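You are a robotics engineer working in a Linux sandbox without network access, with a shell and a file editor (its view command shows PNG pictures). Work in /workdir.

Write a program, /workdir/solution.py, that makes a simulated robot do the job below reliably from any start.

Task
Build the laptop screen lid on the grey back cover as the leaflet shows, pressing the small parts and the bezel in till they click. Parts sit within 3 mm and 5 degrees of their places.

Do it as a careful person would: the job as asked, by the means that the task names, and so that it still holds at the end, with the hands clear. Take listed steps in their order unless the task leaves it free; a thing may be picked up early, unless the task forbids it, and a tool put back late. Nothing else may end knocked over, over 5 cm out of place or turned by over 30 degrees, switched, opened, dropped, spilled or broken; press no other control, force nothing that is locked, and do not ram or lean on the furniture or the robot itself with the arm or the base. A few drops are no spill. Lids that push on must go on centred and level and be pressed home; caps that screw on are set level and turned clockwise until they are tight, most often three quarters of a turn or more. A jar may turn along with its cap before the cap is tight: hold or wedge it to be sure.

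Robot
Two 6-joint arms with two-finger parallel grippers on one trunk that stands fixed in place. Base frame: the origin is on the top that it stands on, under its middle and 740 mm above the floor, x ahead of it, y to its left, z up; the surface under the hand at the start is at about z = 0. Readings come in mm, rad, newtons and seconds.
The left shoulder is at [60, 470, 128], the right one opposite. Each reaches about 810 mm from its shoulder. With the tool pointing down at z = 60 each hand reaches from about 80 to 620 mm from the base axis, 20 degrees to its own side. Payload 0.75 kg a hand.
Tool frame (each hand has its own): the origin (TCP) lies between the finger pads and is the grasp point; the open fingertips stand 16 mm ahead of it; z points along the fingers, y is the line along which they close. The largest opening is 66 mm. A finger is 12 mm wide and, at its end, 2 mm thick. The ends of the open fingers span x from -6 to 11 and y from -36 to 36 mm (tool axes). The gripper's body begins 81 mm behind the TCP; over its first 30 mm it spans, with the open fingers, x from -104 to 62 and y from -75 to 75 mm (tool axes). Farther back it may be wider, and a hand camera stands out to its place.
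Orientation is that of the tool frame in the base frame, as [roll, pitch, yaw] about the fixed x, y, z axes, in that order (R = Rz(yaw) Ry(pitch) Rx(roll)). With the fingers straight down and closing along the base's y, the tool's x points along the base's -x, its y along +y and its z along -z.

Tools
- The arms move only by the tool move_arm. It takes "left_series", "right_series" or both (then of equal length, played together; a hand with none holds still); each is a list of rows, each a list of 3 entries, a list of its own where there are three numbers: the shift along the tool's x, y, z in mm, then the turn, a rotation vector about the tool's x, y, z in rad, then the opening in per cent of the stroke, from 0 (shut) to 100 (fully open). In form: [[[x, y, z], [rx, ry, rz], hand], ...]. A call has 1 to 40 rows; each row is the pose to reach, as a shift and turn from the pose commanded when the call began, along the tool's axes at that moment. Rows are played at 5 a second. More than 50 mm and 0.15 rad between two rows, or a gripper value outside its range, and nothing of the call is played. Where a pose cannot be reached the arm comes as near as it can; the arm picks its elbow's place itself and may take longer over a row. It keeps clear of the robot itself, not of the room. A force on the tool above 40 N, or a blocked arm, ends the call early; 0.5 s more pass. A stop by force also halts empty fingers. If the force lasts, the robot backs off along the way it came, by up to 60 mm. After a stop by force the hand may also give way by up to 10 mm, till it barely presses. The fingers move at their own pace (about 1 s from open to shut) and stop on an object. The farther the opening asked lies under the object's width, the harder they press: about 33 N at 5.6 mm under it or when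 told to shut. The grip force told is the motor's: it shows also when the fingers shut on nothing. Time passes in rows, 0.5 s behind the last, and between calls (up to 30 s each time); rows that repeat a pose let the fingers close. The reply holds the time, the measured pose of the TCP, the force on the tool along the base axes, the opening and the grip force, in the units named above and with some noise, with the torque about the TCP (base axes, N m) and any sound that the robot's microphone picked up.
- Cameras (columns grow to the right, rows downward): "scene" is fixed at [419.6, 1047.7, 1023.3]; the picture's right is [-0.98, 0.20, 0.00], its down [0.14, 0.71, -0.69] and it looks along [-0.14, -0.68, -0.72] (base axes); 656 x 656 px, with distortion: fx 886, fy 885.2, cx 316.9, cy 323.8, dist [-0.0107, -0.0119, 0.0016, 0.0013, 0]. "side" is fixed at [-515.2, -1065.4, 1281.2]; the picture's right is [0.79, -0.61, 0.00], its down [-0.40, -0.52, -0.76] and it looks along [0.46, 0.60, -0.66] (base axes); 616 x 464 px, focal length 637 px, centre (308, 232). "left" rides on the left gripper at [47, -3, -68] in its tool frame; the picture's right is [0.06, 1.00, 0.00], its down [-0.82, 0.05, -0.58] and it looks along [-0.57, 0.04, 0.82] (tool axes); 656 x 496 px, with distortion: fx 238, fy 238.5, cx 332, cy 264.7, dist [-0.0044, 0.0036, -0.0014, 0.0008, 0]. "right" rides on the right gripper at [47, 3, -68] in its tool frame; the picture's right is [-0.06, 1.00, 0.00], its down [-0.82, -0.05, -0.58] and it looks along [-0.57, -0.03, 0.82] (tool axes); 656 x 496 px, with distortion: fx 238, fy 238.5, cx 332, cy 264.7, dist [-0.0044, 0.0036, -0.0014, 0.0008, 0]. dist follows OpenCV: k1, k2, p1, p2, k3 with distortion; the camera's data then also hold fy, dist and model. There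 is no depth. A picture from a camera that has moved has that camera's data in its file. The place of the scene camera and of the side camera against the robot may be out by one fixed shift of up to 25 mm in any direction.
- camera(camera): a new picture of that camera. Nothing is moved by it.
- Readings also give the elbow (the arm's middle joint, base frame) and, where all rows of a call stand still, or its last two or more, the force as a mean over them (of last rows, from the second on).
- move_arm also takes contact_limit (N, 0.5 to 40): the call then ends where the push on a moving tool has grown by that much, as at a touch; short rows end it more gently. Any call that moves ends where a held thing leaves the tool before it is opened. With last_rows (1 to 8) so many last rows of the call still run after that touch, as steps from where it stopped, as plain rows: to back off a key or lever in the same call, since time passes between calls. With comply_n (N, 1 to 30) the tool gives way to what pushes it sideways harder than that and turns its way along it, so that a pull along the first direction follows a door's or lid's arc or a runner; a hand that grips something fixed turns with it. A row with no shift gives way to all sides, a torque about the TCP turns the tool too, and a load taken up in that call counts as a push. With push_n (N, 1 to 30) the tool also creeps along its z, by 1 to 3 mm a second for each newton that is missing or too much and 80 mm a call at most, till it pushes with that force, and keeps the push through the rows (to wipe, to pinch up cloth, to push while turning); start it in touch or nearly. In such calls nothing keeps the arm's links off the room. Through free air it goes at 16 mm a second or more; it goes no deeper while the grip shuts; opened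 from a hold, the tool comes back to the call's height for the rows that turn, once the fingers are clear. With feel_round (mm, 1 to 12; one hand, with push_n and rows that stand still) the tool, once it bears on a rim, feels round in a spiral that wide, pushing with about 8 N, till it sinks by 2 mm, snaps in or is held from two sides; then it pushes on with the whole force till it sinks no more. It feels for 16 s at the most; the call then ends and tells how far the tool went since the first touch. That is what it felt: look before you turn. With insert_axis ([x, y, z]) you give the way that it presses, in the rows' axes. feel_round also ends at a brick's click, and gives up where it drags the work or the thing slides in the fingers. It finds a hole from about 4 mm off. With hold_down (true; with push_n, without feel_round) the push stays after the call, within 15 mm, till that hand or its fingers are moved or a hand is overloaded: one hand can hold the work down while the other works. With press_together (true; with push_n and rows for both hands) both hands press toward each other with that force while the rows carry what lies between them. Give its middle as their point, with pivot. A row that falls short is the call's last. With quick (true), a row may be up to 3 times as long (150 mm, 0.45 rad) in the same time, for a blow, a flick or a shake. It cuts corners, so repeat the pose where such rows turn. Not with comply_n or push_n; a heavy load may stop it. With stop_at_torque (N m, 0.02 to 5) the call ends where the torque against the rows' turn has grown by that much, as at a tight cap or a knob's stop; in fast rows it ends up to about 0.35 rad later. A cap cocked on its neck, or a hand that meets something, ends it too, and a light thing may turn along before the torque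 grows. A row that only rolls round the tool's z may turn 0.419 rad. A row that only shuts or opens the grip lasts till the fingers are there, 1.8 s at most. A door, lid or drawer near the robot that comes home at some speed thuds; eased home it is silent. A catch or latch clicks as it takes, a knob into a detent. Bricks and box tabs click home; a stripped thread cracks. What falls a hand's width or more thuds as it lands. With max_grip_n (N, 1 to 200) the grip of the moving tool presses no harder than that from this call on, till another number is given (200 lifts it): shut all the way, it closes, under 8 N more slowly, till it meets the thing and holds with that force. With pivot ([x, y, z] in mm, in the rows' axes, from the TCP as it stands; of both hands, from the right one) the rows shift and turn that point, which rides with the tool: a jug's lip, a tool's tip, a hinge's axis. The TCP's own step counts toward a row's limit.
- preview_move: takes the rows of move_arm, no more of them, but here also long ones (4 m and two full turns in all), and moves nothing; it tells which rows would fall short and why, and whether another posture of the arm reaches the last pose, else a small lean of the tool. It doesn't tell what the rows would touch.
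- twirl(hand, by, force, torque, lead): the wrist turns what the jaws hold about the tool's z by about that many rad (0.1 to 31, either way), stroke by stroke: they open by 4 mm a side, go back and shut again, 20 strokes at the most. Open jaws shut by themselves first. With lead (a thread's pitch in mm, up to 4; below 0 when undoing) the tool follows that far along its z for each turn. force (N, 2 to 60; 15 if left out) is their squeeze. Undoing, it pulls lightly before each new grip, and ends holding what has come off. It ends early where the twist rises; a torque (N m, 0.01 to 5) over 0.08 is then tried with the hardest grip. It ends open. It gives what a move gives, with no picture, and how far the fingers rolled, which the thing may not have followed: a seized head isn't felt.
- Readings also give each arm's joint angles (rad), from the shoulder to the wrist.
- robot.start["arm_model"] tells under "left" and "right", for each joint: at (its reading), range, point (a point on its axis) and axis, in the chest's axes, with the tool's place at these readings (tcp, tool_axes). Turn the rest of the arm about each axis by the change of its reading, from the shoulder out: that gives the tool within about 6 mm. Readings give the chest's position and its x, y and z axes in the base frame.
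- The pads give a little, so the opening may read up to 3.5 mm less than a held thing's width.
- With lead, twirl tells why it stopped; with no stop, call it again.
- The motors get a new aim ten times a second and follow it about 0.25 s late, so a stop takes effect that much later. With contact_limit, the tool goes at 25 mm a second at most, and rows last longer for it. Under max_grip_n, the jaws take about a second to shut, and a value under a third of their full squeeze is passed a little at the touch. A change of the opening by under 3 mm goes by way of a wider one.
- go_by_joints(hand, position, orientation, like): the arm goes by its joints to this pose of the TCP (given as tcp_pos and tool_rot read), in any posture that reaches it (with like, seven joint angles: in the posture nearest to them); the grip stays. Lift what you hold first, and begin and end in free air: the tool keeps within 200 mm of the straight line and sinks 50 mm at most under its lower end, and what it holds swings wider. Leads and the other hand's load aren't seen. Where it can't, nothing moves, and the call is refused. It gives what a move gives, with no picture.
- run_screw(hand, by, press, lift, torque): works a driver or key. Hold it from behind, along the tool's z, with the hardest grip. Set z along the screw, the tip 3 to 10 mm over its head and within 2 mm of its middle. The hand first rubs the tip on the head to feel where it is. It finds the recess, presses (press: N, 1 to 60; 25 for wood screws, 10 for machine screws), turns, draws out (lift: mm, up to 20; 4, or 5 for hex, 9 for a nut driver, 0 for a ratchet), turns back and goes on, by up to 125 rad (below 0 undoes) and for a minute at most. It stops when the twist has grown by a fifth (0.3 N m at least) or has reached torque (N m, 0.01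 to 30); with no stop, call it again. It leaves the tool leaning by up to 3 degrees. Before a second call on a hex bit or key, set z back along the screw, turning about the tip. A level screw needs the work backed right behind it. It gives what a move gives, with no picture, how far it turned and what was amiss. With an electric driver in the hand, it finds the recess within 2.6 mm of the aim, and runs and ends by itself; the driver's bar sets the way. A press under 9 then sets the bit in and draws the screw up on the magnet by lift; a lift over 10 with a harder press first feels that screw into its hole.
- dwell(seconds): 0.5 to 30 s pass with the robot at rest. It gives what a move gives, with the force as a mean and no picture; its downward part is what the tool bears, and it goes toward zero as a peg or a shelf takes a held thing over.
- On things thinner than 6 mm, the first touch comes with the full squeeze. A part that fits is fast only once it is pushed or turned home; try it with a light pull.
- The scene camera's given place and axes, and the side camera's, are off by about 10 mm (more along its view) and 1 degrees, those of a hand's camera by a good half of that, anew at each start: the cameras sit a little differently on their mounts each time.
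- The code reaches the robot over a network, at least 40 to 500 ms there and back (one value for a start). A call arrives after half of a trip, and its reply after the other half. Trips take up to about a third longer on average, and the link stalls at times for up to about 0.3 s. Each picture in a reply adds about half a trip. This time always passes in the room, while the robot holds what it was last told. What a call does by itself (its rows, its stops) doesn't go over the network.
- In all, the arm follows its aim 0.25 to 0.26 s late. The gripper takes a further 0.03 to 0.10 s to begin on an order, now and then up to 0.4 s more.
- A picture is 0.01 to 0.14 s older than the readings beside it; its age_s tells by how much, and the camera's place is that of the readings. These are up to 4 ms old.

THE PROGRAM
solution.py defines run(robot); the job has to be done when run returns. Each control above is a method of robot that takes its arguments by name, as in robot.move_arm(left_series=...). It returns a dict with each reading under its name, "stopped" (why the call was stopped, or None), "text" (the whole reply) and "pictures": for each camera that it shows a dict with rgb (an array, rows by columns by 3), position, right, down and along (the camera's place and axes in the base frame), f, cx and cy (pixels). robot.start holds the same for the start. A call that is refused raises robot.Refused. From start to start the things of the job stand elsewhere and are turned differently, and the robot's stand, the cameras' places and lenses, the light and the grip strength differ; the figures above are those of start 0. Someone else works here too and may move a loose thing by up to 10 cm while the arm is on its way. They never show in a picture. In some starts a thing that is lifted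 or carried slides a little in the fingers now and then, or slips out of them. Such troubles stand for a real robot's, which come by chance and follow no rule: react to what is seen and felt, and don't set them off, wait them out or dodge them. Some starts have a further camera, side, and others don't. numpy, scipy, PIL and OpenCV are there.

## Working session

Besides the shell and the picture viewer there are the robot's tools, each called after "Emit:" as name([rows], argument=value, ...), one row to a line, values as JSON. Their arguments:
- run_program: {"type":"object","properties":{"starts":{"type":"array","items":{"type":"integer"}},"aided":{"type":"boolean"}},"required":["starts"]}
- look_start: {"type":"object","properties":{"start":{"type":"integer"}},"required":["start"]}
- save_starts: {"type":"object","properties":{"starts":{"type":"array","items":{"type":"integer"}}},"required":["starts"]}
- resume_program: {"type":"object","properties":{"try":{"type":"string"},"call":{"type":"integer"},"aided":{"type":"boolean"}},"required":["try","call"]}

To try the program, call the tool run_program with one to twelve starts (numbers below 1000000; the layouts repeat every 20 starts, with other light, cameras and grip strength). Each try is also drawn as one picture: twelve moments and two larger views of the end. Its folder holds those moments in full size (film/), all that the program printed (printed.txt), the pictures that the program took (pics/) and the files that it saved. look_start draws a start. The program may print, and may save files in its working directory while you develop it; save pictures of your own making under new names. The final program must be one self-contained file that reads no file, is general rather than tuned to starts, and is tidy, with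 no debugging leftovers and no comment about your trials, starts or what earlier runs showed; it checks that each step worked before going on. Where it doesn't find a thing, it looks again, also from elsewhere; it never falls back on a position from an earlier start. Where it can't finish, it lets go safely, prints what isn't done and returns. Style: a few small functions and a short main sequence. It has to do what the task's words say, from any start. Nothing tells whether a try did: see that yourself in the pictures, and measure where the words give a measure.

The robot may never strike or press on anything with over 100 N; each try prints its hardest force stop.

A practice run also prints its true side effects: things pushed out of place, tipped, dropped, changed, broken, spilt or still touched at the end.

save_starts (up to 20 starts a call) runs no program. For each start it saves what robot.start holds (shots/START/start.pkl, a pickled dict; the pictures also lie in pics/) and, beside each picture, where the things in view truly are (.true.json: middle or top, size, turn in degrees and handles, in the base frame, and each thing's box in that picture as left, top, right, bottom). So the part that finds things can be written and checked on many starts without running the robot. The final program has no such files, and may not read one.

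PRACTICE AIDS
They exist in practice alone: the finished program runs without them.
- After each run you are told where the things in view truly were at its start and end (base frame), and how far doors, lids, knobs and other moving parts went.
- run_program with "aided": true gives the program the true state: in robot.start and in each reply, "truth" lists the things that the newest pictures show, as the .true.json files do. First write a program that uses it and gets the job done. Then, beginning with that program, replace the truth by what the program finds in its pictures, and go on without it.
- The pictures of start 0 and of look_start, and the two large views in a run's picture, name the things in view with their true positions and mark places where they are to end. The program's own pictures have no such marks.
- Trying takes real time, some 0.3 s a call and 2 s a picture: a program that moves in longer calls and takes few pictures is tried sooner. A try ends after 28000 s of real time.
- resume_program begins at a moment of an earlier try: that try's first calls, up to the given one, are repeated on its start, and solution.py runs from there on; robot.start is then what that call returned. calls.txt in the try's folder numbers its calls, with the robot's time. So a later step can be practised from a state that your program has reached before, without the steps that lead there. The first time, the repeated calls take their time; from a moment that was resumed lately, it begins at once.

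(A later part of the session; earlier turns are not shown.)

```bash
cd /workdir && cmp solution.py dev/final_037.py && echo same; ls runs | tail -14; ls runs/037_start315; cat runs/037_start315/printed.txt; wc -l runs/037_start315/calls.txt; ls runs/037_start315/pics | grep png | wc -l; cat dev/last.py
```

```text
same
036_start219
036_start235
037_start312
037_start313
037_start314
037_start315
037_start316
037_start317
037_start318
037_start319
037_start320
037_start321
037_start322
037_start323
calls.txt
film
film.png
pics
printed.txt
solution.py
the right arm was stopped: stopped in row 16 (right hand): the held thing left the tool; the commanded pose is now the measured one
the cap is not in the fingers as it should be
the fingers met something over the cap
the fingers met something over the cap
the cap did not click
the cap did not click
the fingers met something over the cap
the cap is not where it was seen
the cap is not where it was seen
the fingers met something over the cap
the fingers met something over the cap
the cap is not where it was seen
the fingers met something over the cap
the fingers met something over the cap
the cap is not in the fingers as it should be
the fingers met something over the cap
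the fingers met something over the cap
the cap cannot be set aside
the cap cannot be set aside
the cap could not be fitted
not fitted: cap, bumper, bumper
1615 runs/037_start315/calls.txt
611
"usage: last.py cols scale RUN:idx[:side] ... (idx from the end, per side) -> view/v.png"
import sys,glob,cv2,numpy as np
cols,k=int(sys.argv[1]),float(sys.argv[2]);ims=[]
for a in sys.argv[3:]:
    run,i,*side=a.split(':');fs=sorted(glob.glob(f'runs/{run}/pics/*_{side[0] if side else "*"}.png'),key=lambda f:int(f.split('/')[-1].split('_')[0]))
    f=fs[int(i)] if int(i)<0 else [f for f in fs if int(f.split('/')[-1].split('_')[0])>=int(i)][0]
    im=cv2.imread(f);im=(255*(im/255)**.65).astype('u1');im=cv2.resize(im,(int(656*k),int(496*k)),interpolation=cv2.INTER_AREA)
    cv2.putText(im,run[9:]+' '+f.split('/')[-1][:-4],(4,16),0,.5,(0,255,255),1);ims.append(im)
ims+=[ims[0]*0]*(-len(ims)%cols)
cv2.imwrite('view/v.png',np.vstack([np.hstack(ims[i:i+cols]) for i in range(0,len(ims),cols)]))
```

```bash
cd /workdir && cat src/90_job.py
```

```text
# ---------------------------------------------------------------- the job

SEATS = {'left hinge': [(-89.3, 112, FLOOR)], 'right hinge': [(-89.3, -112, FLOOR)],
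         'panel': [(3, 0, FLOOR + 3)], 'bezel': [(0, 0, FLOOR + .1)],
         **{kind: part[3] for kind, part in SMALL_PARTS.items()}}


def approach(bench, thing, goals):
    """Plans the thing's move, hovers over it and plans again with what is seen from there."""
    move = plan_move(bench, thing, goals)
    for _ in range(4):
        if not move or thing_on_top(bench, thing, move):
            return move
        #> say('== move', thing.kind, move.arm.side, round(move.cost, 1), 'grasp', showp(move.grasp), 'from', showp(thing.pose), 'to', showp(move.goal))
        bench.move, move.arm.opening = move, move.width + 26
        bench.go(move.arm, pose(UP * HOVER) @ thing.pose @ move.grasp)
        find_again(bench, move.arm, thing)
        move = plan_move(bench, thing, goals, move.arm)
        if move and hovers_over(move.arm, thing.pose @ move.grasp):
            return move
    raise Trouble(f'the hand did not get over the {thing.kind}')


def set_aside(bench, thing, goals):
    """Takes the thing to one of the (pose, cost) goals on the bench, or else moves what lies on it."""
    move = approach(bench, thing, goals)
    large = thing_on_top(bench, thing, move)
    if large:
        return clear_away(bench, large, [thing.points()])
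    if not move:
        raise Trouble(f'the {thing.kind} cannot be set aside')
    pick(bench, move)
    put_down(bench, move.goal)


def roll_over(bench, bumper):
    """Tips a bumper on to its next long side, or takes it to where that can be done. Its sides all look alike."""
    spots = [spot for s in BOTH for spot in spots_aside(bench, bumper, bench.nest.place + [-100, s * 220, 0], 50, [])]
    middle = 4 * UP
    tipping = nudge(np.array([0, 0, .7, 0, rad(68), 0]), middle)
    tipped = [(spot @ tipping, cost) for spot, cost in spots if not bench.is_over_lid(bumper.place)]
    set_aside(bench, bumper, tipped + [(spot, cost + 15) for spot, cost in spots])
    if tilt_of(bumper.pose) > rad(45):
        bench.misfits, bench.pressings, bench.failed = 1, 1, []
    bumper.pose = flat(*carry(bumper.pose, middle)[:2], 0, yaw_of(bumper.pose))


def clear_away(bench, large, points):
    """Moves the loose panel to a bare place beside the work, or shifts the bezel till the points are uncovered."""
    was = large.place
    first_place, _ = bench.covered.setdefault(large.kind, (was, large.footprint()))
    if large.kind == 'bezel':
        goals = spots_aside(bench, large, np.r_[first_place[:2], 8], 105, [(group, 12 / len(points)) for group in points])
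    else:
        arm = min(bench.arms, key=lambda arm: arm.sign * sum(bezel.place[1] for bezel in bench.sightings('bezel')))
        centre = bench.nest.place + [0, arm.sign * 560, 0]
        tops = [TopView(view_from_above(bench, centre + [x, 0, 0], 300), 5, 1.5, []) for x in (-110, 90)]
        clutter = np.unique(np.vstack([top.places[top.clutter()] for top in tops]) // 15, axis=0) * 15 + 7.5
        clutter = clutter[large.gaps(clutter) > 20]
        strange = np.unique(clutter[~bench.holds_place(clutter)] // 30, axis=0) * 30
        bench.strange = np.c_[strange + [15, 15, 45], np.full(len(strange), 20)]
        goals = spots_aside(bench, large, centre, 120, [(clutter, 10)])
    set_aside(bench, large, goals)
    bench.clues.append(was)


def look_under(bench, large, kind):
    """Moves the panel or the bezel off the ground that it has covered all along, and looks there for that kind."""
    first_place, points = bench.covered.get(large.kind, (large.place, large.footprint()))
    points = points[large.gaps(points) < 8]
    bench.covered[large.kind] = first_place, points
    if len(points) and not bench.credible(kind):
        clear_away(bench, large, points[::len(points) // 40 + 1, None])
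        follow_clues(bench, kind)


def find(bench, kind):
    """The clearest sighting of a kind. If there is none it looks again, also under the panel and the bezel."""
    follow_clues(bench, kind, ORDER[len(bench.built):].count(kind))
    look_everywhere(bench, kind, 1)
    for cover_up in ('panel', 'bezel', 'bezel'):
        for large in bench.sightings(cover_up):
            look_under(bench, large, kind)
    look_everywhere(bench, kind, -1)
    if not bench.credible(kind):
        bench.astray.add(kind)
        bench.clues.append(bench.nest.place)
    if not bench.sightings(kind):
        bench.searches += 1
        raise Trouble(f'no {kind} was found')
    return (bench.credible(kind) or bench.sightings(kind))[0]


def free_seats(bench, thing):
    """The (pose, cost) goals that are still open to a thing; small parts go in either way round."""
    def taken(seat, things):
        return any(other is not thing and other.kind == thing.kind and norm(other.place - seat[:3, 3]) < 25 for other in things)

    seats = [bench.nest.pose @ pose(seat) for seat in SEATS[thing.kind]]
    return [(seat @ flat(0, 0, 0, yaw), 20 * taken(seat, bench.loose)) for seat in seats if not taken(seat, bench.built)
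            for yaw in ((0, np.pi) if thing.kind in SMALL_PARTS else (0,))]


def small_part_sits(bench, view, thing, goal):
    """Its seat's edges are so like its own that a fit far from the seat counts only if it is much the better one."""
    others = [body for body in bench.bodies() if body is not thing]
    near = Thing(thing.kind, thing.pose, spread_of(.8, .7, .01, .025))
    least = max(near.measure(view, others, 3, (6, 3), .6).score + .2, .63)
    thing.spread, play = spread_of(3, 1, .04, .25), 2.5
    if thing.measure(view, others, 16, least=least).score < least and not bench.clicked():
        play = .7 + SMALL_PARTS[thing.kind][0] / 30 + .4 * bench.misfits  # pressed on a rib, it would topple
        if norm((near.place - thing.place)[:2]) > play:
            thing.pose = near.pose
    miss = difference(thing.pose, goal)
    #> say('SITS', thing.kind, round(least - .2, 2), show(miss)); note_truth(bench, thing)
    return norm(miss[:2]) < play and miss[2] < 4.5 and abs(miss[5]) < rad(4)


def sits_in(bench, arm, thing, goal):
    """Looks whether the thing, just let go, lies in its seat."""
    arm.grip(WIDEST)
    thing.pose, thing.spread = pose(UP * .7) @ goal, spread_of(2, 2.5, .02, .02)
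    views = look_at_seat(bench, arm, thing.kind)
    if thing.kind in SMALL_PARTS:
        return small_part_sits(bench, views[0], thing, goal)
    score = bench.measure(thing, views, 8)
    miss = difference(thing.pose, goal)
    #> say('SITS', thing.kind, round(score, 2), show(miss)); note_truth(bench, thing)
    if thing.kind == 'panel':  # it gives no click, so nothing else tells that it rests on a rib
        return score > .4 and abs(miss[:2]).max() < 1.8 and miss[2] < 1 + .3 * bench.misfits and tilt_of(thing.pose) < rad(1)
    play = min(1 + .4 * bench.misfits, 2.5) if thing.kind == 'bezel' else 2.5
    return score > .35 and norm(miss[:2]) < play and miss[2] < 4.5 and abs(miss[5]) < rad(4)


def square_up(bench, thing, goal):
    """Sets a part straight that has clicked in askew, by shutting the fingers on it."""
    for _ in range(2):
        thing.pose = goal
        arm = grip_in_seat(bench, thing)
        lower(bench, goal, (1,))
        let_go(bench)
        if sits_in(bench, arm, thing, goal):
            return
    print(f'the {thing.kind} has clicked in but looks askew')


def pressing_points(kind):
    """The points of a thing that are pressed, one after the other, till it clicks. The panel only lies in its place."""
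    if kind in SMALL_PARTS:
        length, _, height, _ = SMALL_PARTS[kind]
        return [(0, y, height) for y in ([0, length / 4, -length / 4] if length > 20 else [0, 0])]
    all_round = [(x, y, 9) for x, y in ((-86, 0), (89, 30), (0, 137), (0, -137), (-86, 0))]
    return {'panel': [], 'bezel': all_round}.get(kind, [(0, 0, 1.7)] * 2)


def press_home(bench, move):
    """Checks that the thing lies in its seat, and presses on it till it has clicked."""
    thing, goal, seating = move.thing, move.goal, SEATINGS[move.thing.kind]
    bench.misfits += 1
    if not sits_in(bench, move.arm, thing, goal):
        if not bench.clicked():
            raise Trouble(f'the {thing.kind} does not sit in its seat')
        if thing.kind in SMALL_PARTS:
            square_up(bench, thing, goal)
    if thing.kind == 'panel':  # it has no catch, so it counts as clicked where it lies
        bench.sounds.append('snap')
    bench.pressings += 1
    for point in pressing_points(thing.kind):
        if bench.clicked():
            break
        height = press_on(bench, carry(goal, point), seating)
        #> note_truth(bench, thing)
        thing.pose = pose(UP * max(height, .7)) @ goal
        if height > seating.proud and not bench.clicked():
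            raise Trouble(f'the {thing.kind} stands proud of its seat')
        if 'snap' in bench.sounds:
            break
    if 'snap' not in bench.sounds:
        raise Trouble(f'the {thing.kind} did not click')
    thing.pose = goal
    bench.strike_off(thing)
    bench.built.append(thing)
    bench.move = None


def tug(bench, hinge):
    """Levers a hinge under the bezel home, by a light pull on the leaf that sticks out."""
    arm, clicks = grip_in_seat(bench, Thing('hinge leaf', hinge.pose)), bench.clicks()
    for _ in range(3):
        if not bench.clicked() and bench.clicks() <= clicks:
            arm.glide(pose(UP * 1.6) @ arm.tips(), .2)
            #> say('tug', hinge.kind, show(difference(arm.tips() @ bench.hold.grip, hinge.pose)), arm.reply[arm.side + '_force'])
    arm.grip(arm.width + 6)
    let_go(bench)


def mend(bench):
    """If a pop is left unanswered, a part has come out again: sets those that can be got at home, the nearest first."""
    covered = bench.built[:ORDER.index('bezel')] if len(bench.built) > ORDER.index('bezel') else []
    suspects = sorted((thing for thing in bench.built if thing not in covered or 'hinge' in thing.kind),
                      key=lambda thing: norm(thing.place - bench.built[-1].place))
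    for thing in 2 * suspects[:2] + 2 * suspects:
        bench.failed = []
        if bench.clicked():
            return
        if thing in covered:
            attempt(bench, tug, thing)
        elif thing.kind != 'panel':
            attempt(bench, press_on, carry(thing.pose, pressing_points(thing.kind)[0]), SEATINGS[thing.kind])


def put_in(bench, move):
    pick(bench, move)
    touch_down(bench, move.goal)
    let_go(bench)
    press_home(bench, move)


def work_on(bench, kind):
    """One step toward fitting a thing of that kind: clears the way, hands it across, or fits it."""
    for move in bench.failed[-1:]:
        if bench.clicked() and move.thing.kind == kind and norm(move.thing.place - move.goal[:3, 3]) < 12:
            return press_home(bench, move)
    bench.sounds[:] = ['pop'] * -bench.clicks()
    for large in bench.sightings(*LARGE):
        if large.kind != kind and bench.nest.gaps(large.points(200)).min() < 15:
            return clear_away(bench, large, [bench.nest.points()])
    thing = find(bench, kind)
    if kind == 'bumper' and bench.misfits + bench.pressings > 3:  # it may have toppled
        return roll_over(bench, thing)
    move = approach(bench, thing, free_seats(bench, thing))
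    large = thing_on_top(bench, thing, move)
    if large:
        clear_away(bench, large, [thing.points()])
    elif move:
        put_in(bench, move)
    else:
        between_arms = np.r_[bench.nest.place[0] - 170, 0, 0]
        set_aside(bench, thing, spots_aside(bench, thing, between_arms, 70, []))


def fit(bench, kind):
    """Fits one thing of that kind, starting afresh after each trouble."""
    count, bench.failed = len(bench.built), []
    bench.misfits = bench.pressings = bench.searches = 0
    bench.sounds.clear()
    for _ in range(18):
        failures = len(bench.failed)
        attempt(bench, work_on, kind)
        if len(bench.built) > count:
            return
        if bench.searches > 3:
            break
        if len(bench.failed) > failures and not bench.clicked():
            attempt(bench, look_over)
    raise Trouble(f'the {kind} could not be fitted')


def withdraw(bench, arm):
    """Takes the hand away from the work. What it could not put back, it first lets straight down."""
    if bench.hold and bench.hold.arm is arm:
        with contextlib.suppress(Trouble):
            arm.sink()
        let_go(bench)
    bench.park(arm)


def build(bench):
    if not attempt(bench, get_to_know):
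        get_to_know(bench)
    for kind in ORDER[len(bench.built):]:
        #> say('=====', kind); checkpoint(bench)
        fit(bench, kind)
        mend(bench)
        if not bench.clicked():
            print(f'a part came unclicked as the {kind} went in, and could not be set home again')


def run(robot):
    #> robot = Logged(robot)
    bench = Bench(robot)
    #> DBG.bench = bench
    for step, *arguments in [(build,)] + [(withdraw, arm) for arm in bench.arms]:
        try:
            step(bench, *arguments)
        except (Trouble, robot.Refused) as trouble:
            print(trouble)
        #> except Exception as e: say(traceback.format_exc()); print('CRASH', repr(e))
    if len(bench.built) < len(ORDER):
        print('not fitted:', ', '.join(ORDER[len(bench.built):]))
    #> finish(bench)
```

```bash
cd /workdir && cat src/80_handling.py
```

```text
# ---------------------------------------------------------------- picking, putting and pressing

# How a kind is put in: the height over its seat where it first touches, the forces with which it is pressed in
# the grip, one after the other till it snaps, those for the shut fingertips if it has not, and the height that
# these feel at which it must be resting on something else.
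Seating = collections.namedtuple('Seating', 'touch forces pokes proud')
SEATINGS = collections.defaultdict(lambda: Seating(1.5, (2,), (0, 3, 6, 10), 4), {
    'left hinge': Seating(6, (1.5,), (0, 3, 6, 10), 4.5), 'right hinge': Seating(6, (1.5,), (0, 3, 6, 10), 4.5),
    'panel': Seating(2.5, (3,), (), 0), 'bezel': Seating(2, (3,), (3, 7, 10, 13), 4.5),
    'cap': Seating(5.5, (2, 4), (0, 2, 4), 3), 'bumper': Seating(4.2, (3,), (0, 3, 6, 10), 3)})
GRASP_TOLERANCE = np.array([1, 1, .7, .02, .02, .02])
LINE_UP = 6.  # how far over its first touch a thing is lined up


class Hold:
    """A thing between the fingers of an arm."""

    def __init__(self, move):
        self.arm, self.thing, self.grasp, self.width, self.origin = move.arm, move.thing, move.grasp, move.width, move.thing.pose
        grip = inv(self.arm.tips()) @ self.origin
        # the closing fingers centre the thing and square it up
        held = grip @ move.grasp
        squaring = np.cross(held[:3, 1], [0, 1, 0]) * (self.thing.kind not in LARGE)
        self.grip = nudge(np.r_[0, -held[1, 3], 0, squaring], held[:3, 3]) @ grip

    def follow(self):
        self.thing.pose = self.arm.tips() @ self.grip

    def points(self, count):
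        """Points all over the thing, in the tips' frame."""
        return carry(self.grip @ inv(self.thing.pose), self.thing.points(count))

    def is_empty(self):
        return self.arm.width < max(self.width - 3.5, .35)

    def check(self):
        if self.is_empty() or self.arm.width > self.width + 2.5:
            raise Trouble(f'the {self.thing.kind} is not in the fingers as it should be')

    def fit(self, bench, views, give, tries):
        """The score and the grip that the views show, if the thing may have moved by so much along the tips' axes."""
        self.follow()
        tips = self.arm.tips()
        axes = np.kron(np.eye(2), tips[:3, :3]) * give
        self.thing.spread = spread_of(.05, .05, .001, .001)
        self.thing.loosen(axes @ axes.T, tips[:3, 3])
        return bench.measure(self.thing, views, tries), inv(tips) @ self.thing.pose

    def measure(self, bench, views, may_have_slid=True):
        """Sees in the views how the thing sits in the fingers now."""
        self.check()
        if self.thing.kind in SMALL_PARTS:  # too small to tell its tilt
            give, slide = [.8, .3, .15, .003, .003, .012], [4, .3, .15, .003, .003, .012]
        elif self.thing.kind in LARGE:
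            give, slide = [1.5, .5, .5, .03, .03, .012], [6, 1, 2, .08, .1, .025]
        else:
            give, slide = [1, .3, .3, .012, .03, .015], [3, .5, 1, .03, .1, .03]
        score, grip = self.fit(bench, views, give, 3)
        if self.thing.kind in SMALL_PARTS and bench.is_over_lid(self.thing.place):
            score, grip = score + .1, self.grip  # the lid's edges behind it would draw it aside
        if may_have_slid and score < .6:
            slid_score, slid_grip = self.fit(bench, views, slide, 12)
            grip = slid_grip if slid_score > max(score + .17, .5) else grip
            #> grip is slid_grip and say('SLID', round(score, 2), round(slid_score, 2), show(difference(grip, self.grip)))
        self.grip = grip
        self.follow()
        #> note_truth(bench, self.thing)


def leeway(bench, thing, across):
    """How far off a thing at rest may be from where it was seen."""
    if thing.kind in LARGE:
        return spread_of(across, .5, .006, .02)
    return spread_of(across * .6, .7, .02, .05) if bench.is_over_lid(thing.place) else spread_of(across, .2, .004, .05)


def find_again(bench, arm, thing):
    """Finds the thing from where the hand hovers now. It may have been moved since it was last seen."""
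    view, before = bench.look(arm), thing.pose
    bench.check_large(view)
    bench.notice([view])
    recognised, thing.spread = thing.pose is not before, leeway(bench, thing, 4)
    least = .3 if thing.kind in SMALL_PARTS and bench.is_over_lid(thing.place) else .5
    if thing in bench.loose and thing.measure(view, bench.bodies(), 6).score < least and not recognised:
        bench.forget(thing)
    if thing not in bench.loose:
        raise Trouble(f'the {thing.kind} is not where it was seen')


def close_on(bench, move):
    """Brings the open fingers exactly beside the thing and shuts them."""
    arm, tips = move.arm, move.thing.pose @ move.grasp
    arm.settle(tips, GRASP_TOLERANCE, 6)
    #> say('at grasp', show(difference(tips, arm.tips())), 'bias', arm.bias * 1e3)
    if not arm.settle(tips, 2.3 * GRASP_TOLERANCE, 3):
        raise Trouble(f'the fingers did not get down beside the {move.thing.kind}')
    bench.hold = Hold(move)
    arm.grip(0)
    #> say('width', arm.width)
    bench.hold.check()


def pick(bench, move):
    """Grips the thing that the hand hovers over, and lifts it."""
    arm, thing, snaps = move.arm, move.thing, bench.sounds.count('snap')
    bench.move, arm.opening, tips = move, move.opening, thing.pose @ move.grasp
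    arm.glide(pose(UP * 3) @ tips, .3)
    arm.settle(tips, 2 * GRASP_TOLERANCE, 3)
    if arm.tips()[2, 3] > tips[2, 3] + 4:
        raise Trouble(f'the fingers met something over the {thing.kind}')
    thing.spread = leeway(bench, thing, 2)
    if thing.measure(bench.look(arm), bench.bodies(), 3).score < .25:
        bench.forget(thing)
        raise Trouble(f'the {thing.kind} is no longer between the fingers')
    close_on(bench, move)
    if bench.sounds.count('snap') > snaps:
        raise Trouble(f'the {thing.kind} clicked in as it was gripped')
    low = pose(UP * 15) @ arm.tips()
    arm.follow(arm.line(arm.tips(), low, bench.off_base(arm, low), pose(UP * 13) @ bench.off_base(arm, low)), .2)
    bench.hold.measure(bench, [bench.look(arm)])


def carry_over(bench, goal, height):
    hold = bench.hold
    bench.travel(hold.arm, pose(UP * height) @ goal @ inv(hold.grip), .45 if hold.thing.kind in LARGE else .8)
    hold.check()


def let_go(bench):
    """Takes the push off, opens the fingers a little and lifts them clear."""
    arm = bench.hold.arm
    arm.relax()
    bench.hold.follow()
    arm.grip(arm.width + 12)
    bench.hold = None
    arm.glide(pose(UP * 32) @ arm.tips(), .3)


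def lower(bench, goal, forces):
    """Lets the held thing down, and presses harder and harder till it snaps. Tells by how much it misses the goal."""
    hold = bench.hold
    depth = (hold.arm.tips() @ hold.grip @ hold.grasp)[2, 3] - (goal @ hold.grasp)[2, 3]
    for force in forces:
        hold.arm.press(max(depth, 0), force)
        #> say('press', force, show(difference(hold.arm.tips() @ hold.grip, goal)), hold.arm.reply[hold.arm.side + '_force'], hold.arm.width)
        depth = 0
        if bench.clicked():
            break
    hold.follow()
    return difference(hold.thing.pose, goal)


def put_down(bench, goal):
    """Sets the held thing down anywhere on the bench."""
    hold = bench.hold
    carry_over(bench, goal, 20)
    hold.arm.glide(pose(UP * 7) @ goal @ inv(hold.grip), .25)
    lower(bench, goal, (0, 2))
    let_go(bench)
    hold.thing.spread = spread_of(3, 3, .03, .03)
    if hold.thing.kind in LARGE:
        bench.check_large(bench.look(hold.arm))


def side_view_pose(bench, arm):
    """A pose from which the free hand sees its own end of the lid: from straight above, if the other leaves it room."""
    for yaw, lean, eye in ((90, 15, (0, 145, 165)), (90, 25, (0, 205, 155)), (-90, -25, (0, 265, 155))):
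        turn = rot_z(arm.sign * rad(yaw)) @ rot_y(rad(lean))
        tips = bench.nest.pose @ pose(np.multiply(eye, (1, arm.sign, 1)) - turn @ arm.mount[:3, 3], turn)
        if arm.reaches(tips) and bench.clearance(arm, [arm.joints_for(tips)]) > 20:
            break
    #> say('side view', yaw, lean, arm.reaches(tips), round(bench.clearance(arm, [arm.joints_for(tips)])))
    return tips


def look_at_seat(bench, arm, kind):
    """Views of a thing at its seat. A large one, which hides much of the lid, is also seen from the other hand."""
    return [bench.look(arm, kind != 'panel')] + ([bench.look(bench.other(arm), True)] if kind in LARGE else [])


def line_up(bench, goal):
    """Brings the held thing just over its seat, by nudging and looking in turn."""
    hold, kind = bench.hold, bench.hold.thing.kind
    arm, touch = hold.arm, pose(UP * SEATINGS[kind].touch) @ goal
    tolerance = np.array([.7, .7, 2, .014, .014, .005] if kind in LARGE else [.7, .7, 2.3, .03, .03, .02])
    views = look_at_seat(bench, arm, kind)
    hold.measure(bench, views, kind != 'cap')  # a black cap does not show against the bezel
    far_end_missing = kind == 'bezel' and hold.thing.measure(views[1], bench.bodies(), least=1).score < .35
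    if (far_end_missing and len(bench.failed) < 3) or not arm.reaches(goal @ inv(hold.grip)):
        raise Trouble(f'the {kind} hangs askew in the fingers')
    arm.glide(pose(UP * (LINE_UP + 1)) @ touch @ inv(hold.grip), .3)
    for number in range(6):
        arm.settle(touch, .8 * tolerance, 6, LINE_UP, hold.grip)
        views = look_at_seat(bench, arm, kind)
        if kind not in SMALL_PARTS:  # so near its seat, a small part's edges can't be told from the seat's
            hold.measure(bench, views, False)
        #> say('miss', show(difference(touch, hold.thing.pose))); kind in SMALL_PARTS and note_truth(bench, hold.thing)
        if arm.settle(touch, tolerance * (1.1 + number / 5), 0, LINE_UP, hold.grip):
            return
    raise Trouble(f'the {kind} could not be lined up')


def touch_down(bench, goal):
    """Sets the held thing in its seat. If it lands beside it or stays high, it is lifted and lined up anew."""
    hold, kind, aim = bench.hold, bench.hold.thing.kind, goal
    for number in range(4):
        carry_over(bench, goal, 25)
        if kind in LARGE and number == 0:
            helper = bench.other(hold.arm)
            helper.opening = WIDEST
            bench.travel(helper, side_view_pose(bench, helper))
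        line_up(bench, aim)
        miss = lower(bench, goal, (0,))
        #> say('TOUCH', kind, show(miss))
        centred = abs(miss[:2]).max() < (1.2 if kind in SMALL_PARTS else 1.6) + .2 * number
        if centred and not bench.clicked():
            miss = lower(bench, goal, SEATINGS[kind].forces)
        if bench.clicked() or (centred and abs(miss[:2]).max() < 3 and miss[2] < 4.5 + number):
            return
        aim = pose(np.r_[np.clip(-miss[:2] / 4, -.6, .6), 0]) @ aim
        hold.arm.glide(pose(UP * 3) @ hold.arm.tips(), .2)
        if bench.clicked():
            lower(bench, goal, (0,))
            return
    raise Trouble(f'the {kind} does not go into its seat')


def grip_in_seat(bench, thing):
    """Shuts the fingers on a part that sits in the lid, and tells the arm that does."""
    move = plan_move(bench, thing, [(thing.pose, 0)])
    if not move:
        raise Trouble(f'the {thing.kind} cannot be gripped in its seat')
    move.arm.opening = move.opening + 6
    bench.go(move.arm, pose(UP * 15) @ thing.pose @ move.grasp)
    bench.look(move.arm)
    close_on(bench, move)
    return move.arm


def press_on(bench, point, seating):
    """Presses on a point of a part with the shut fingertips, harder and harder till it has clicked.

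    Tells how far over the point the tips stayed. A loose part that does not go down at a light push is not forced.
    """
    options = []
    for arm, yaw, lean in itertools.product(bench.arms, np.arange(4) * np.pi / 2, (0, .2, -.2, .4, -.4)):
        tips = pose(point, bench.nest.pose[:3, :3] @ rot_z(yaw) @ rot_y(lean)) @ pose((-5 * np.sign(lean), 0, 0))
        cost = reach_cost(arm, tips) + 5 * abs(lean) + norm(arm.joints_for(tips) - arm.joints) / 2
        options.append((cost + crowding_cost(bench, arm, tips, 0, bench.scenery), arm, tips))
    _, arm, tips = min(options, key=lambda option: option[0])
    arm.opening = 0
    bench.go(arm, pose(UP * 18) @ tips)
    bench.look(arm)
    arm.settle(tips, [1, 1, 3, .04, .04, .06], 6, 10)
    depth = arm.tips()[2, 3] - tips[2, 3]
    for force in seating.pokes:
        arm.press(max(depth, 0), force)
        #> say('poke', carry(inv(bench.nest.pose), point), force, show(difference(arm.tips(), tips)), arm.reply[arm.side + '_force'])
        depth, height = 0, arm.tips()[2, 3] - tips[2, 3]
        if bench.clicked() or (height > seating.proud and force > seating.pokes[0]):
            break
    arm.relax()
    arm.glide(pose(UP * 28) @ arm.tips())
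    return height


def back_off(bench):
    """After a trouble: takes the hands up from the work, and puts back what they still hold."""
    hold, move, bench.move = bench.hold, bench.move, None
    if move:
        bench.failed.append(move)
        if hold.is_empty() if hold else bench.is_over_lid(move.thing.place):
            bench.astray.add(move.thing.kind)
    if hold:
        hold.follow()
        if hold.is_empty():
            bench.forget(hold.thing)
            bench.hold = None
        elif bench.clicked() or norm(hold.thing.place - hold.origin[:3, 3]) < 8:
            let_go(bench)
    for arm in bench.arms:
        arm.bias = np.zeros(6)
        if arm.tips()[2, 3] < 40:
            arm.glide(pose(UP * 35) @ arm.tips(), .3)
        if not arm.in_step:
            arm.resync()
    if bench.hold:
        put_down(bench, hold.origin)


def attempt(bench, action, *arguments):
    """Carries out an action, and backs off if it runs into trouble. Tells whether it went through."""
    for number in range(5):
        try:
            back_off(bench) if number else action(bench, *arguments)
            return number == 0
        except Trouble as trouble:
            print(trouble)
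    raise Trouble('the hands cannot be got clear')
```

```bash
cd /workdir && grep -n -i "left the tool\|stop" runs/037_start315/calls.txt | head; sed -n 1,3p runs/037_start315/calls.txt | cut -c1-250; ls runs/037_start315/pics | grep png | sort -n | tr '\n' ' ' | sed 's/.png//g; s/_left/L/g; s/_right/R/g; s/_scene/S/g; s/_side/D/g' | cut -c1-3500
```

```text
1 0.8 s go_by_joints
2 1.7 s go_by_joints
3 5.0 s move_arm
000L 000R 000S 000D 006L 008L 011L 013L 016L 018L 021L 023L 026L 029L 031L 034L 037L 039L 043R 046R 048R 051R 053R 056R 058R 061R 063R 066R 068R 071R 073R 076R 080L 084L 090L 094L 101L 108L 112R 114R 118R 121R 126R 132R 136L 140L 143L 146L 149L 156L 159L 167R 173R 184R 187R 191R 198R 200R 209R 211R 217R 225R 228R 231R 235R 237R 244R 251R 253R 260R 262R 264R 267L 269L 271L 274L 276L 278L 280L 282L 284L 287R 290R 292R 294R 296R 298R 300R 302R 304R 308L 310L 312L 315L 319L 328L 330L 333R 335R 340R 343R 348R 355R 357R 363R 367R 372R 374R 379R 386R 388R 395R 399R 402R 404R 408R 415R 420R 428R 431L 436L 440L 444L 452L 459L 461L 463L 467L 473L 474R 482L 483R 490L 491R 495R 498R 501R 504R 505L 508R 509L 513R 514L 522R 523L 526R 533R 536R 540R 544R 546R 549R 552L 555L 559L 561L 564L 571L 574R 578R 582R 584R 586R 588R 595R 602R 606R 614R 616R 619R 625R 628R 632R 640R 642R 651R 660R 668R 670R 679R 681R 687R 692R 695R 703R 705R 714R 722R 732L 734L 736L 738L 740L 742L 744L 746L 748L 751R 753R 755R 757R 759R 761R 763R 765R 767R 771L 779R 781R 783R 785R 788L 790L 792L 794L 796L 798L 800L 802L 804L 808R 810R 812R 814R 816R 818R 820R 822R 824R 826R 828R 830R 832R 835L 837L 839L 841L 843L 845L 847L 849L 852L 855R 857R 859R 861R 863R 865R 867R 869R 871R 874L 876L 878L 880L 882L 884L 886L 888L 890L 894R 896R 898R 900R 902R 904R 906R 908R 910R 913L 921R 923R 925R 928L 930L 932L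 934L 936L 939L 941L 943L 945L 948R 950R 952R 954R 956R 958R 960R 962R 964R 967L 969L 971L 973L 975L 977L 979L 981L 983L 987R 989R 991R 993R 995R 997R 999R 1001R 1003R 1006L 1014R 1016R 1018R 1021L 1023L 1025L 1027L 1029L 1031L 1033L 1036L 1038L 1041R 1043R 1045R 1047R 1049R 1051R 1053R 1055R 1057R 1060L 1062L 1064L 1066L 1068L 1070L 1072L 1074L 1076L 1079R 1081R 1083R 1085R 1088R 1090R 1092R 1094R 1096R 1099L 1101L 1103L 1105L 1108R 1110R 1112R 1115L 1117L 1119L 1121L 1123L 1125L 1127L 1129L 1131L 1134R 1137R 1139R 1141R 1143R 1145R 1147R 1149R 1151R 1154L 1156L 1158L 1160L 1162L 1164L 1166L 1168L 1170L 1173R 1175R 1177R 1179R 1181R 1183R 1185R 1187R 1189R 1191R 1199R 1201R 1203R 1206L 1208L 1210L 1212L 1214L 1216L 1218L 1220L 1222L 1225R 1227R 1229R 1231R 1233R 1235R 1237R 1239R 1241R 1244L 1246L 1248L 1250L 1252L 1254L 1257L 1259L 1261L 1264R 1266R 1268R 1270R 1272R 1274R 1276R 1278R 1280R 1282R 1289R 1291R 1293R 1296L 1298L 1300L 1302L 1304L 1306L 1308L 1310L 1312L 1315R 1318R 1320R 1322R 1324R 1326R 1328R 1330R 1332R 1335L 1337L 1339L 1341L 1343L 1345L 1347L 1349L 1351L 1354R 1356R 1358R 1360R 1362R 1364R 1366R 1368R 1370R 1372R 1374R 1380R 1382R 1384R 1388L 1390L 1392L 1394L 1396L 1398L 1400L 1402L 1404L 1407R 1409R 1411R 1413R 1415R 1417R 1419R 1421R 1423R 1426L 1433L 1435L 1437L 1439L 1441L 1443L 1445L 1447L 1449L 1452R 1454R 1456R 1458R 1460R 1463R 1465R 1467R 1469R 1472L 1474L 1476L 1478L 1480L 1482L 1484L 1486L 1488L 1491R 1493R 1495R 1497R 1499R 1501R 1503R 1505R 1507R 1509R 1516R 1518R 1520R 1523L 1525L 1527L 1529L 1531L 1533L 1535L 1538L 1540L 1543R 1545R 1547R 1549R 1551R 1553R 1555R 1557R 1559R 1562L 1564L 1566L 1568L 1570L 1572L 1574L 1576L 1578L 1581R 1583R 1585R 1587R 1589R 1591R 1593R 1595R 1597R 1599R 1601R 1603R 1606L 1608L 1610L 1612L 1614L 1617L 1619L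 1621L 1623L 1626R 1628R 1630R 1632R 1634R 1636R 1638R 1640R 1642R 1645L 1647L 1649L 1651L 1653L 1655L 1657L 1659L 1661L 1664R 1666R 1668R 1670R 1672R 1674R 1676R 1678R 1680R 
```

View /workdir/runs/037_start315/film.png

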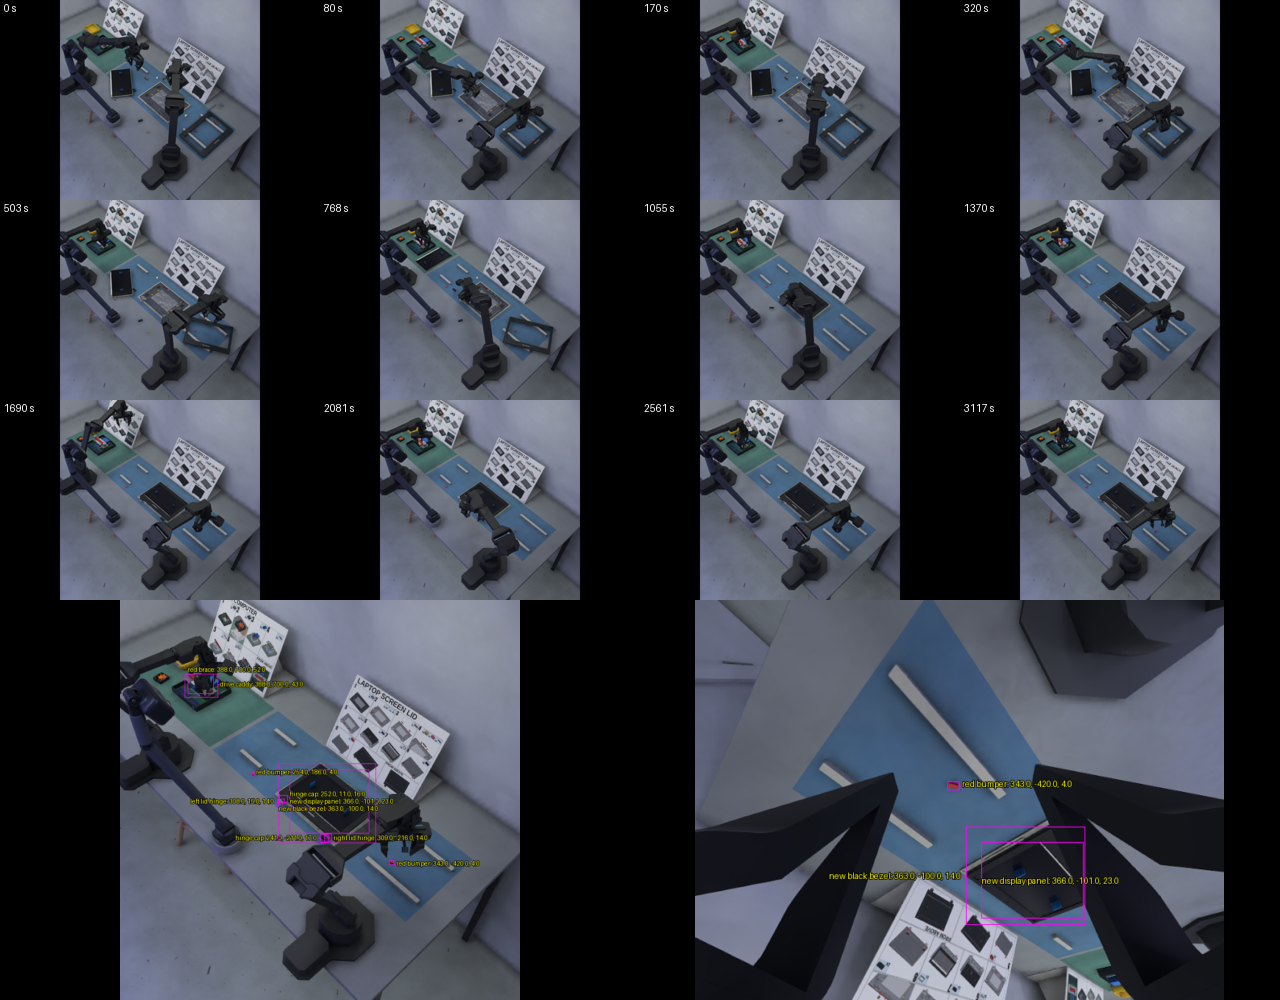

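```bash
cd /workdir && python3 dev/last.py 4 .55 $(for i in 574 578 582 584 586 588 595 602 606 614 616 619 625 628 632 640; do echo 037_start315:$i; done); sed -n 570,645p runs/037_start315/calls.txt | tr '\n' ';'
```

```text
570 1130.1 s move_arm;571 1131.3 s move_arm;572 1131.5 s camera;573 1133.8 s move_arm;574 1135.9 s move_arm;575 1138.0 s move_arm;576 1139.8 s move_arm;577 1141.7 s move_arm;578 1141.8 s camera;579 1144.1 s move_arm;580 1145.3 s move_arm;581 1145.5 s camera;582 1147.1 s move_arm;583 1148.3 s move_arm;584 1149.6 s move_arm;585 1149.7 s camera;586 1152.1 s move_arm;587 1154.2 s move_arm;588 1156.2 s move_arm;589 1157.3 s move_arm;590 1158.5 s move_arm;591 1160.8 s move_arm;592 1162.2 s move_arm;593 1162.4 s camera;594 1165.3 s move_arm;595 1165.5 s camera;596 1166.9 s move_arm;597 1169.0 s move_arm;598 1171.0 s move_arm;599 1173.1 s move_arm;600 1174.1 s move_arm;601 1176.2 s move_arm;602 1178.2 s move_arm;603 1178.4 s camera;604 1179.7 s move_arm;605 1181.0 s move_arm;606 1183.0 s move_arm;607 1185.1 s move_arm;608 1187.1 s move_arm;609 1188.2 s move_arm;610 1190.2 s move_arm;611 1192.2 s move_arm;612 1192.3 s camera;613 1193.7 s move_arm;614 1195.8 s move_arm;615 1197.8 s move_arm;616 1199.8 s move_arm;617 1200.9 s move_arm;618 1202.9 s move_arm;619 1204.9 s move_arm;620 1205.0 s camera;621 1208.9 s move_arm;622 1209.0 s camera;623 1210.6 s move_arm;624 1211.8 s move_arm;625 1213.1 s move_arm;626 1214.3 s move_arm;627 1215.6 s move_arm;628 1216.8 s move_arm;629 1218.2 s move_arm;630 1220.7 s move_arm;631 1220.8 s camera;632 1222.9 s move_arm;633 1223.1 s camera;634 1225.2 s move_arm;635 1226.5 s move_arm;636 1227.8 s move_arm;637 1229.0 s move_arm;638 1230.3 s move_arm;639 1230.4 s camera;640 1232.7 s move_arm;641 1234.5 s move_arm;642 1236.4 s move_arm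;643 1236.5 s camera;644 1238.9 s move_arm;645 1240.1 s move_arm;
```

View /workdir/view/v.png

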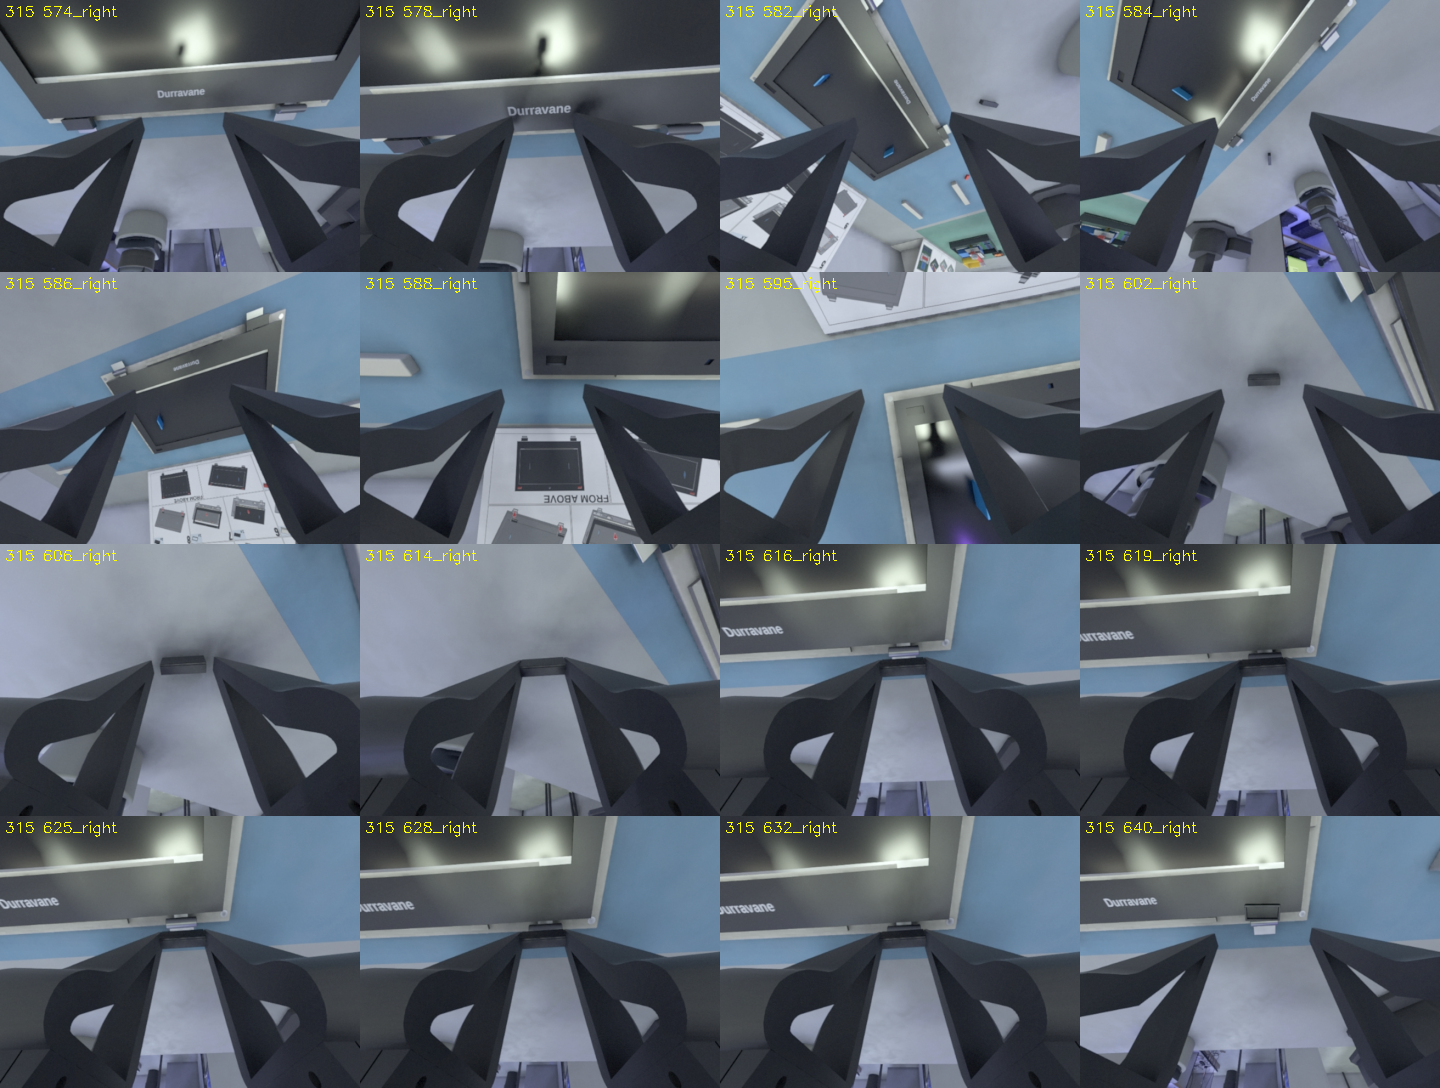

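```bash
cd /workdir && python3 dev/last.py 4 .55 $(for i in 526 533 536 540 544 546 549 552 555 559 561 564 571 ; do echo 037_start315:$i; done); cp view/v.png view/v1.png; python3 - <<'E'
import cv2,glob,numpy as np
ims=[]
for i in (616,619,625,628,632,640,642,651,660,668,670,679,681,687,692,695,703,705,714,722):
    f=glob.glob(f'runs/037_start315/pics/{i}_*.png')[0]
    im=cv2.imread(f)[110:290,230:450];im=(255*(im/255)**.55).astype('u1');im=cv2.resize(im,None,fx=1.4,fy=1.4,interpolation=cv2.INTER_CUBIC)
    cv2.putText(im,str(i),(4,16),0,.5,(0,255,255),1);ims.append(im)
cv2.imwrite('view/v2.png',np.vstack([np.hstack(ims[i:i+5]) for i in range(0,20,5)]))
E
```

```text
(no output)
```

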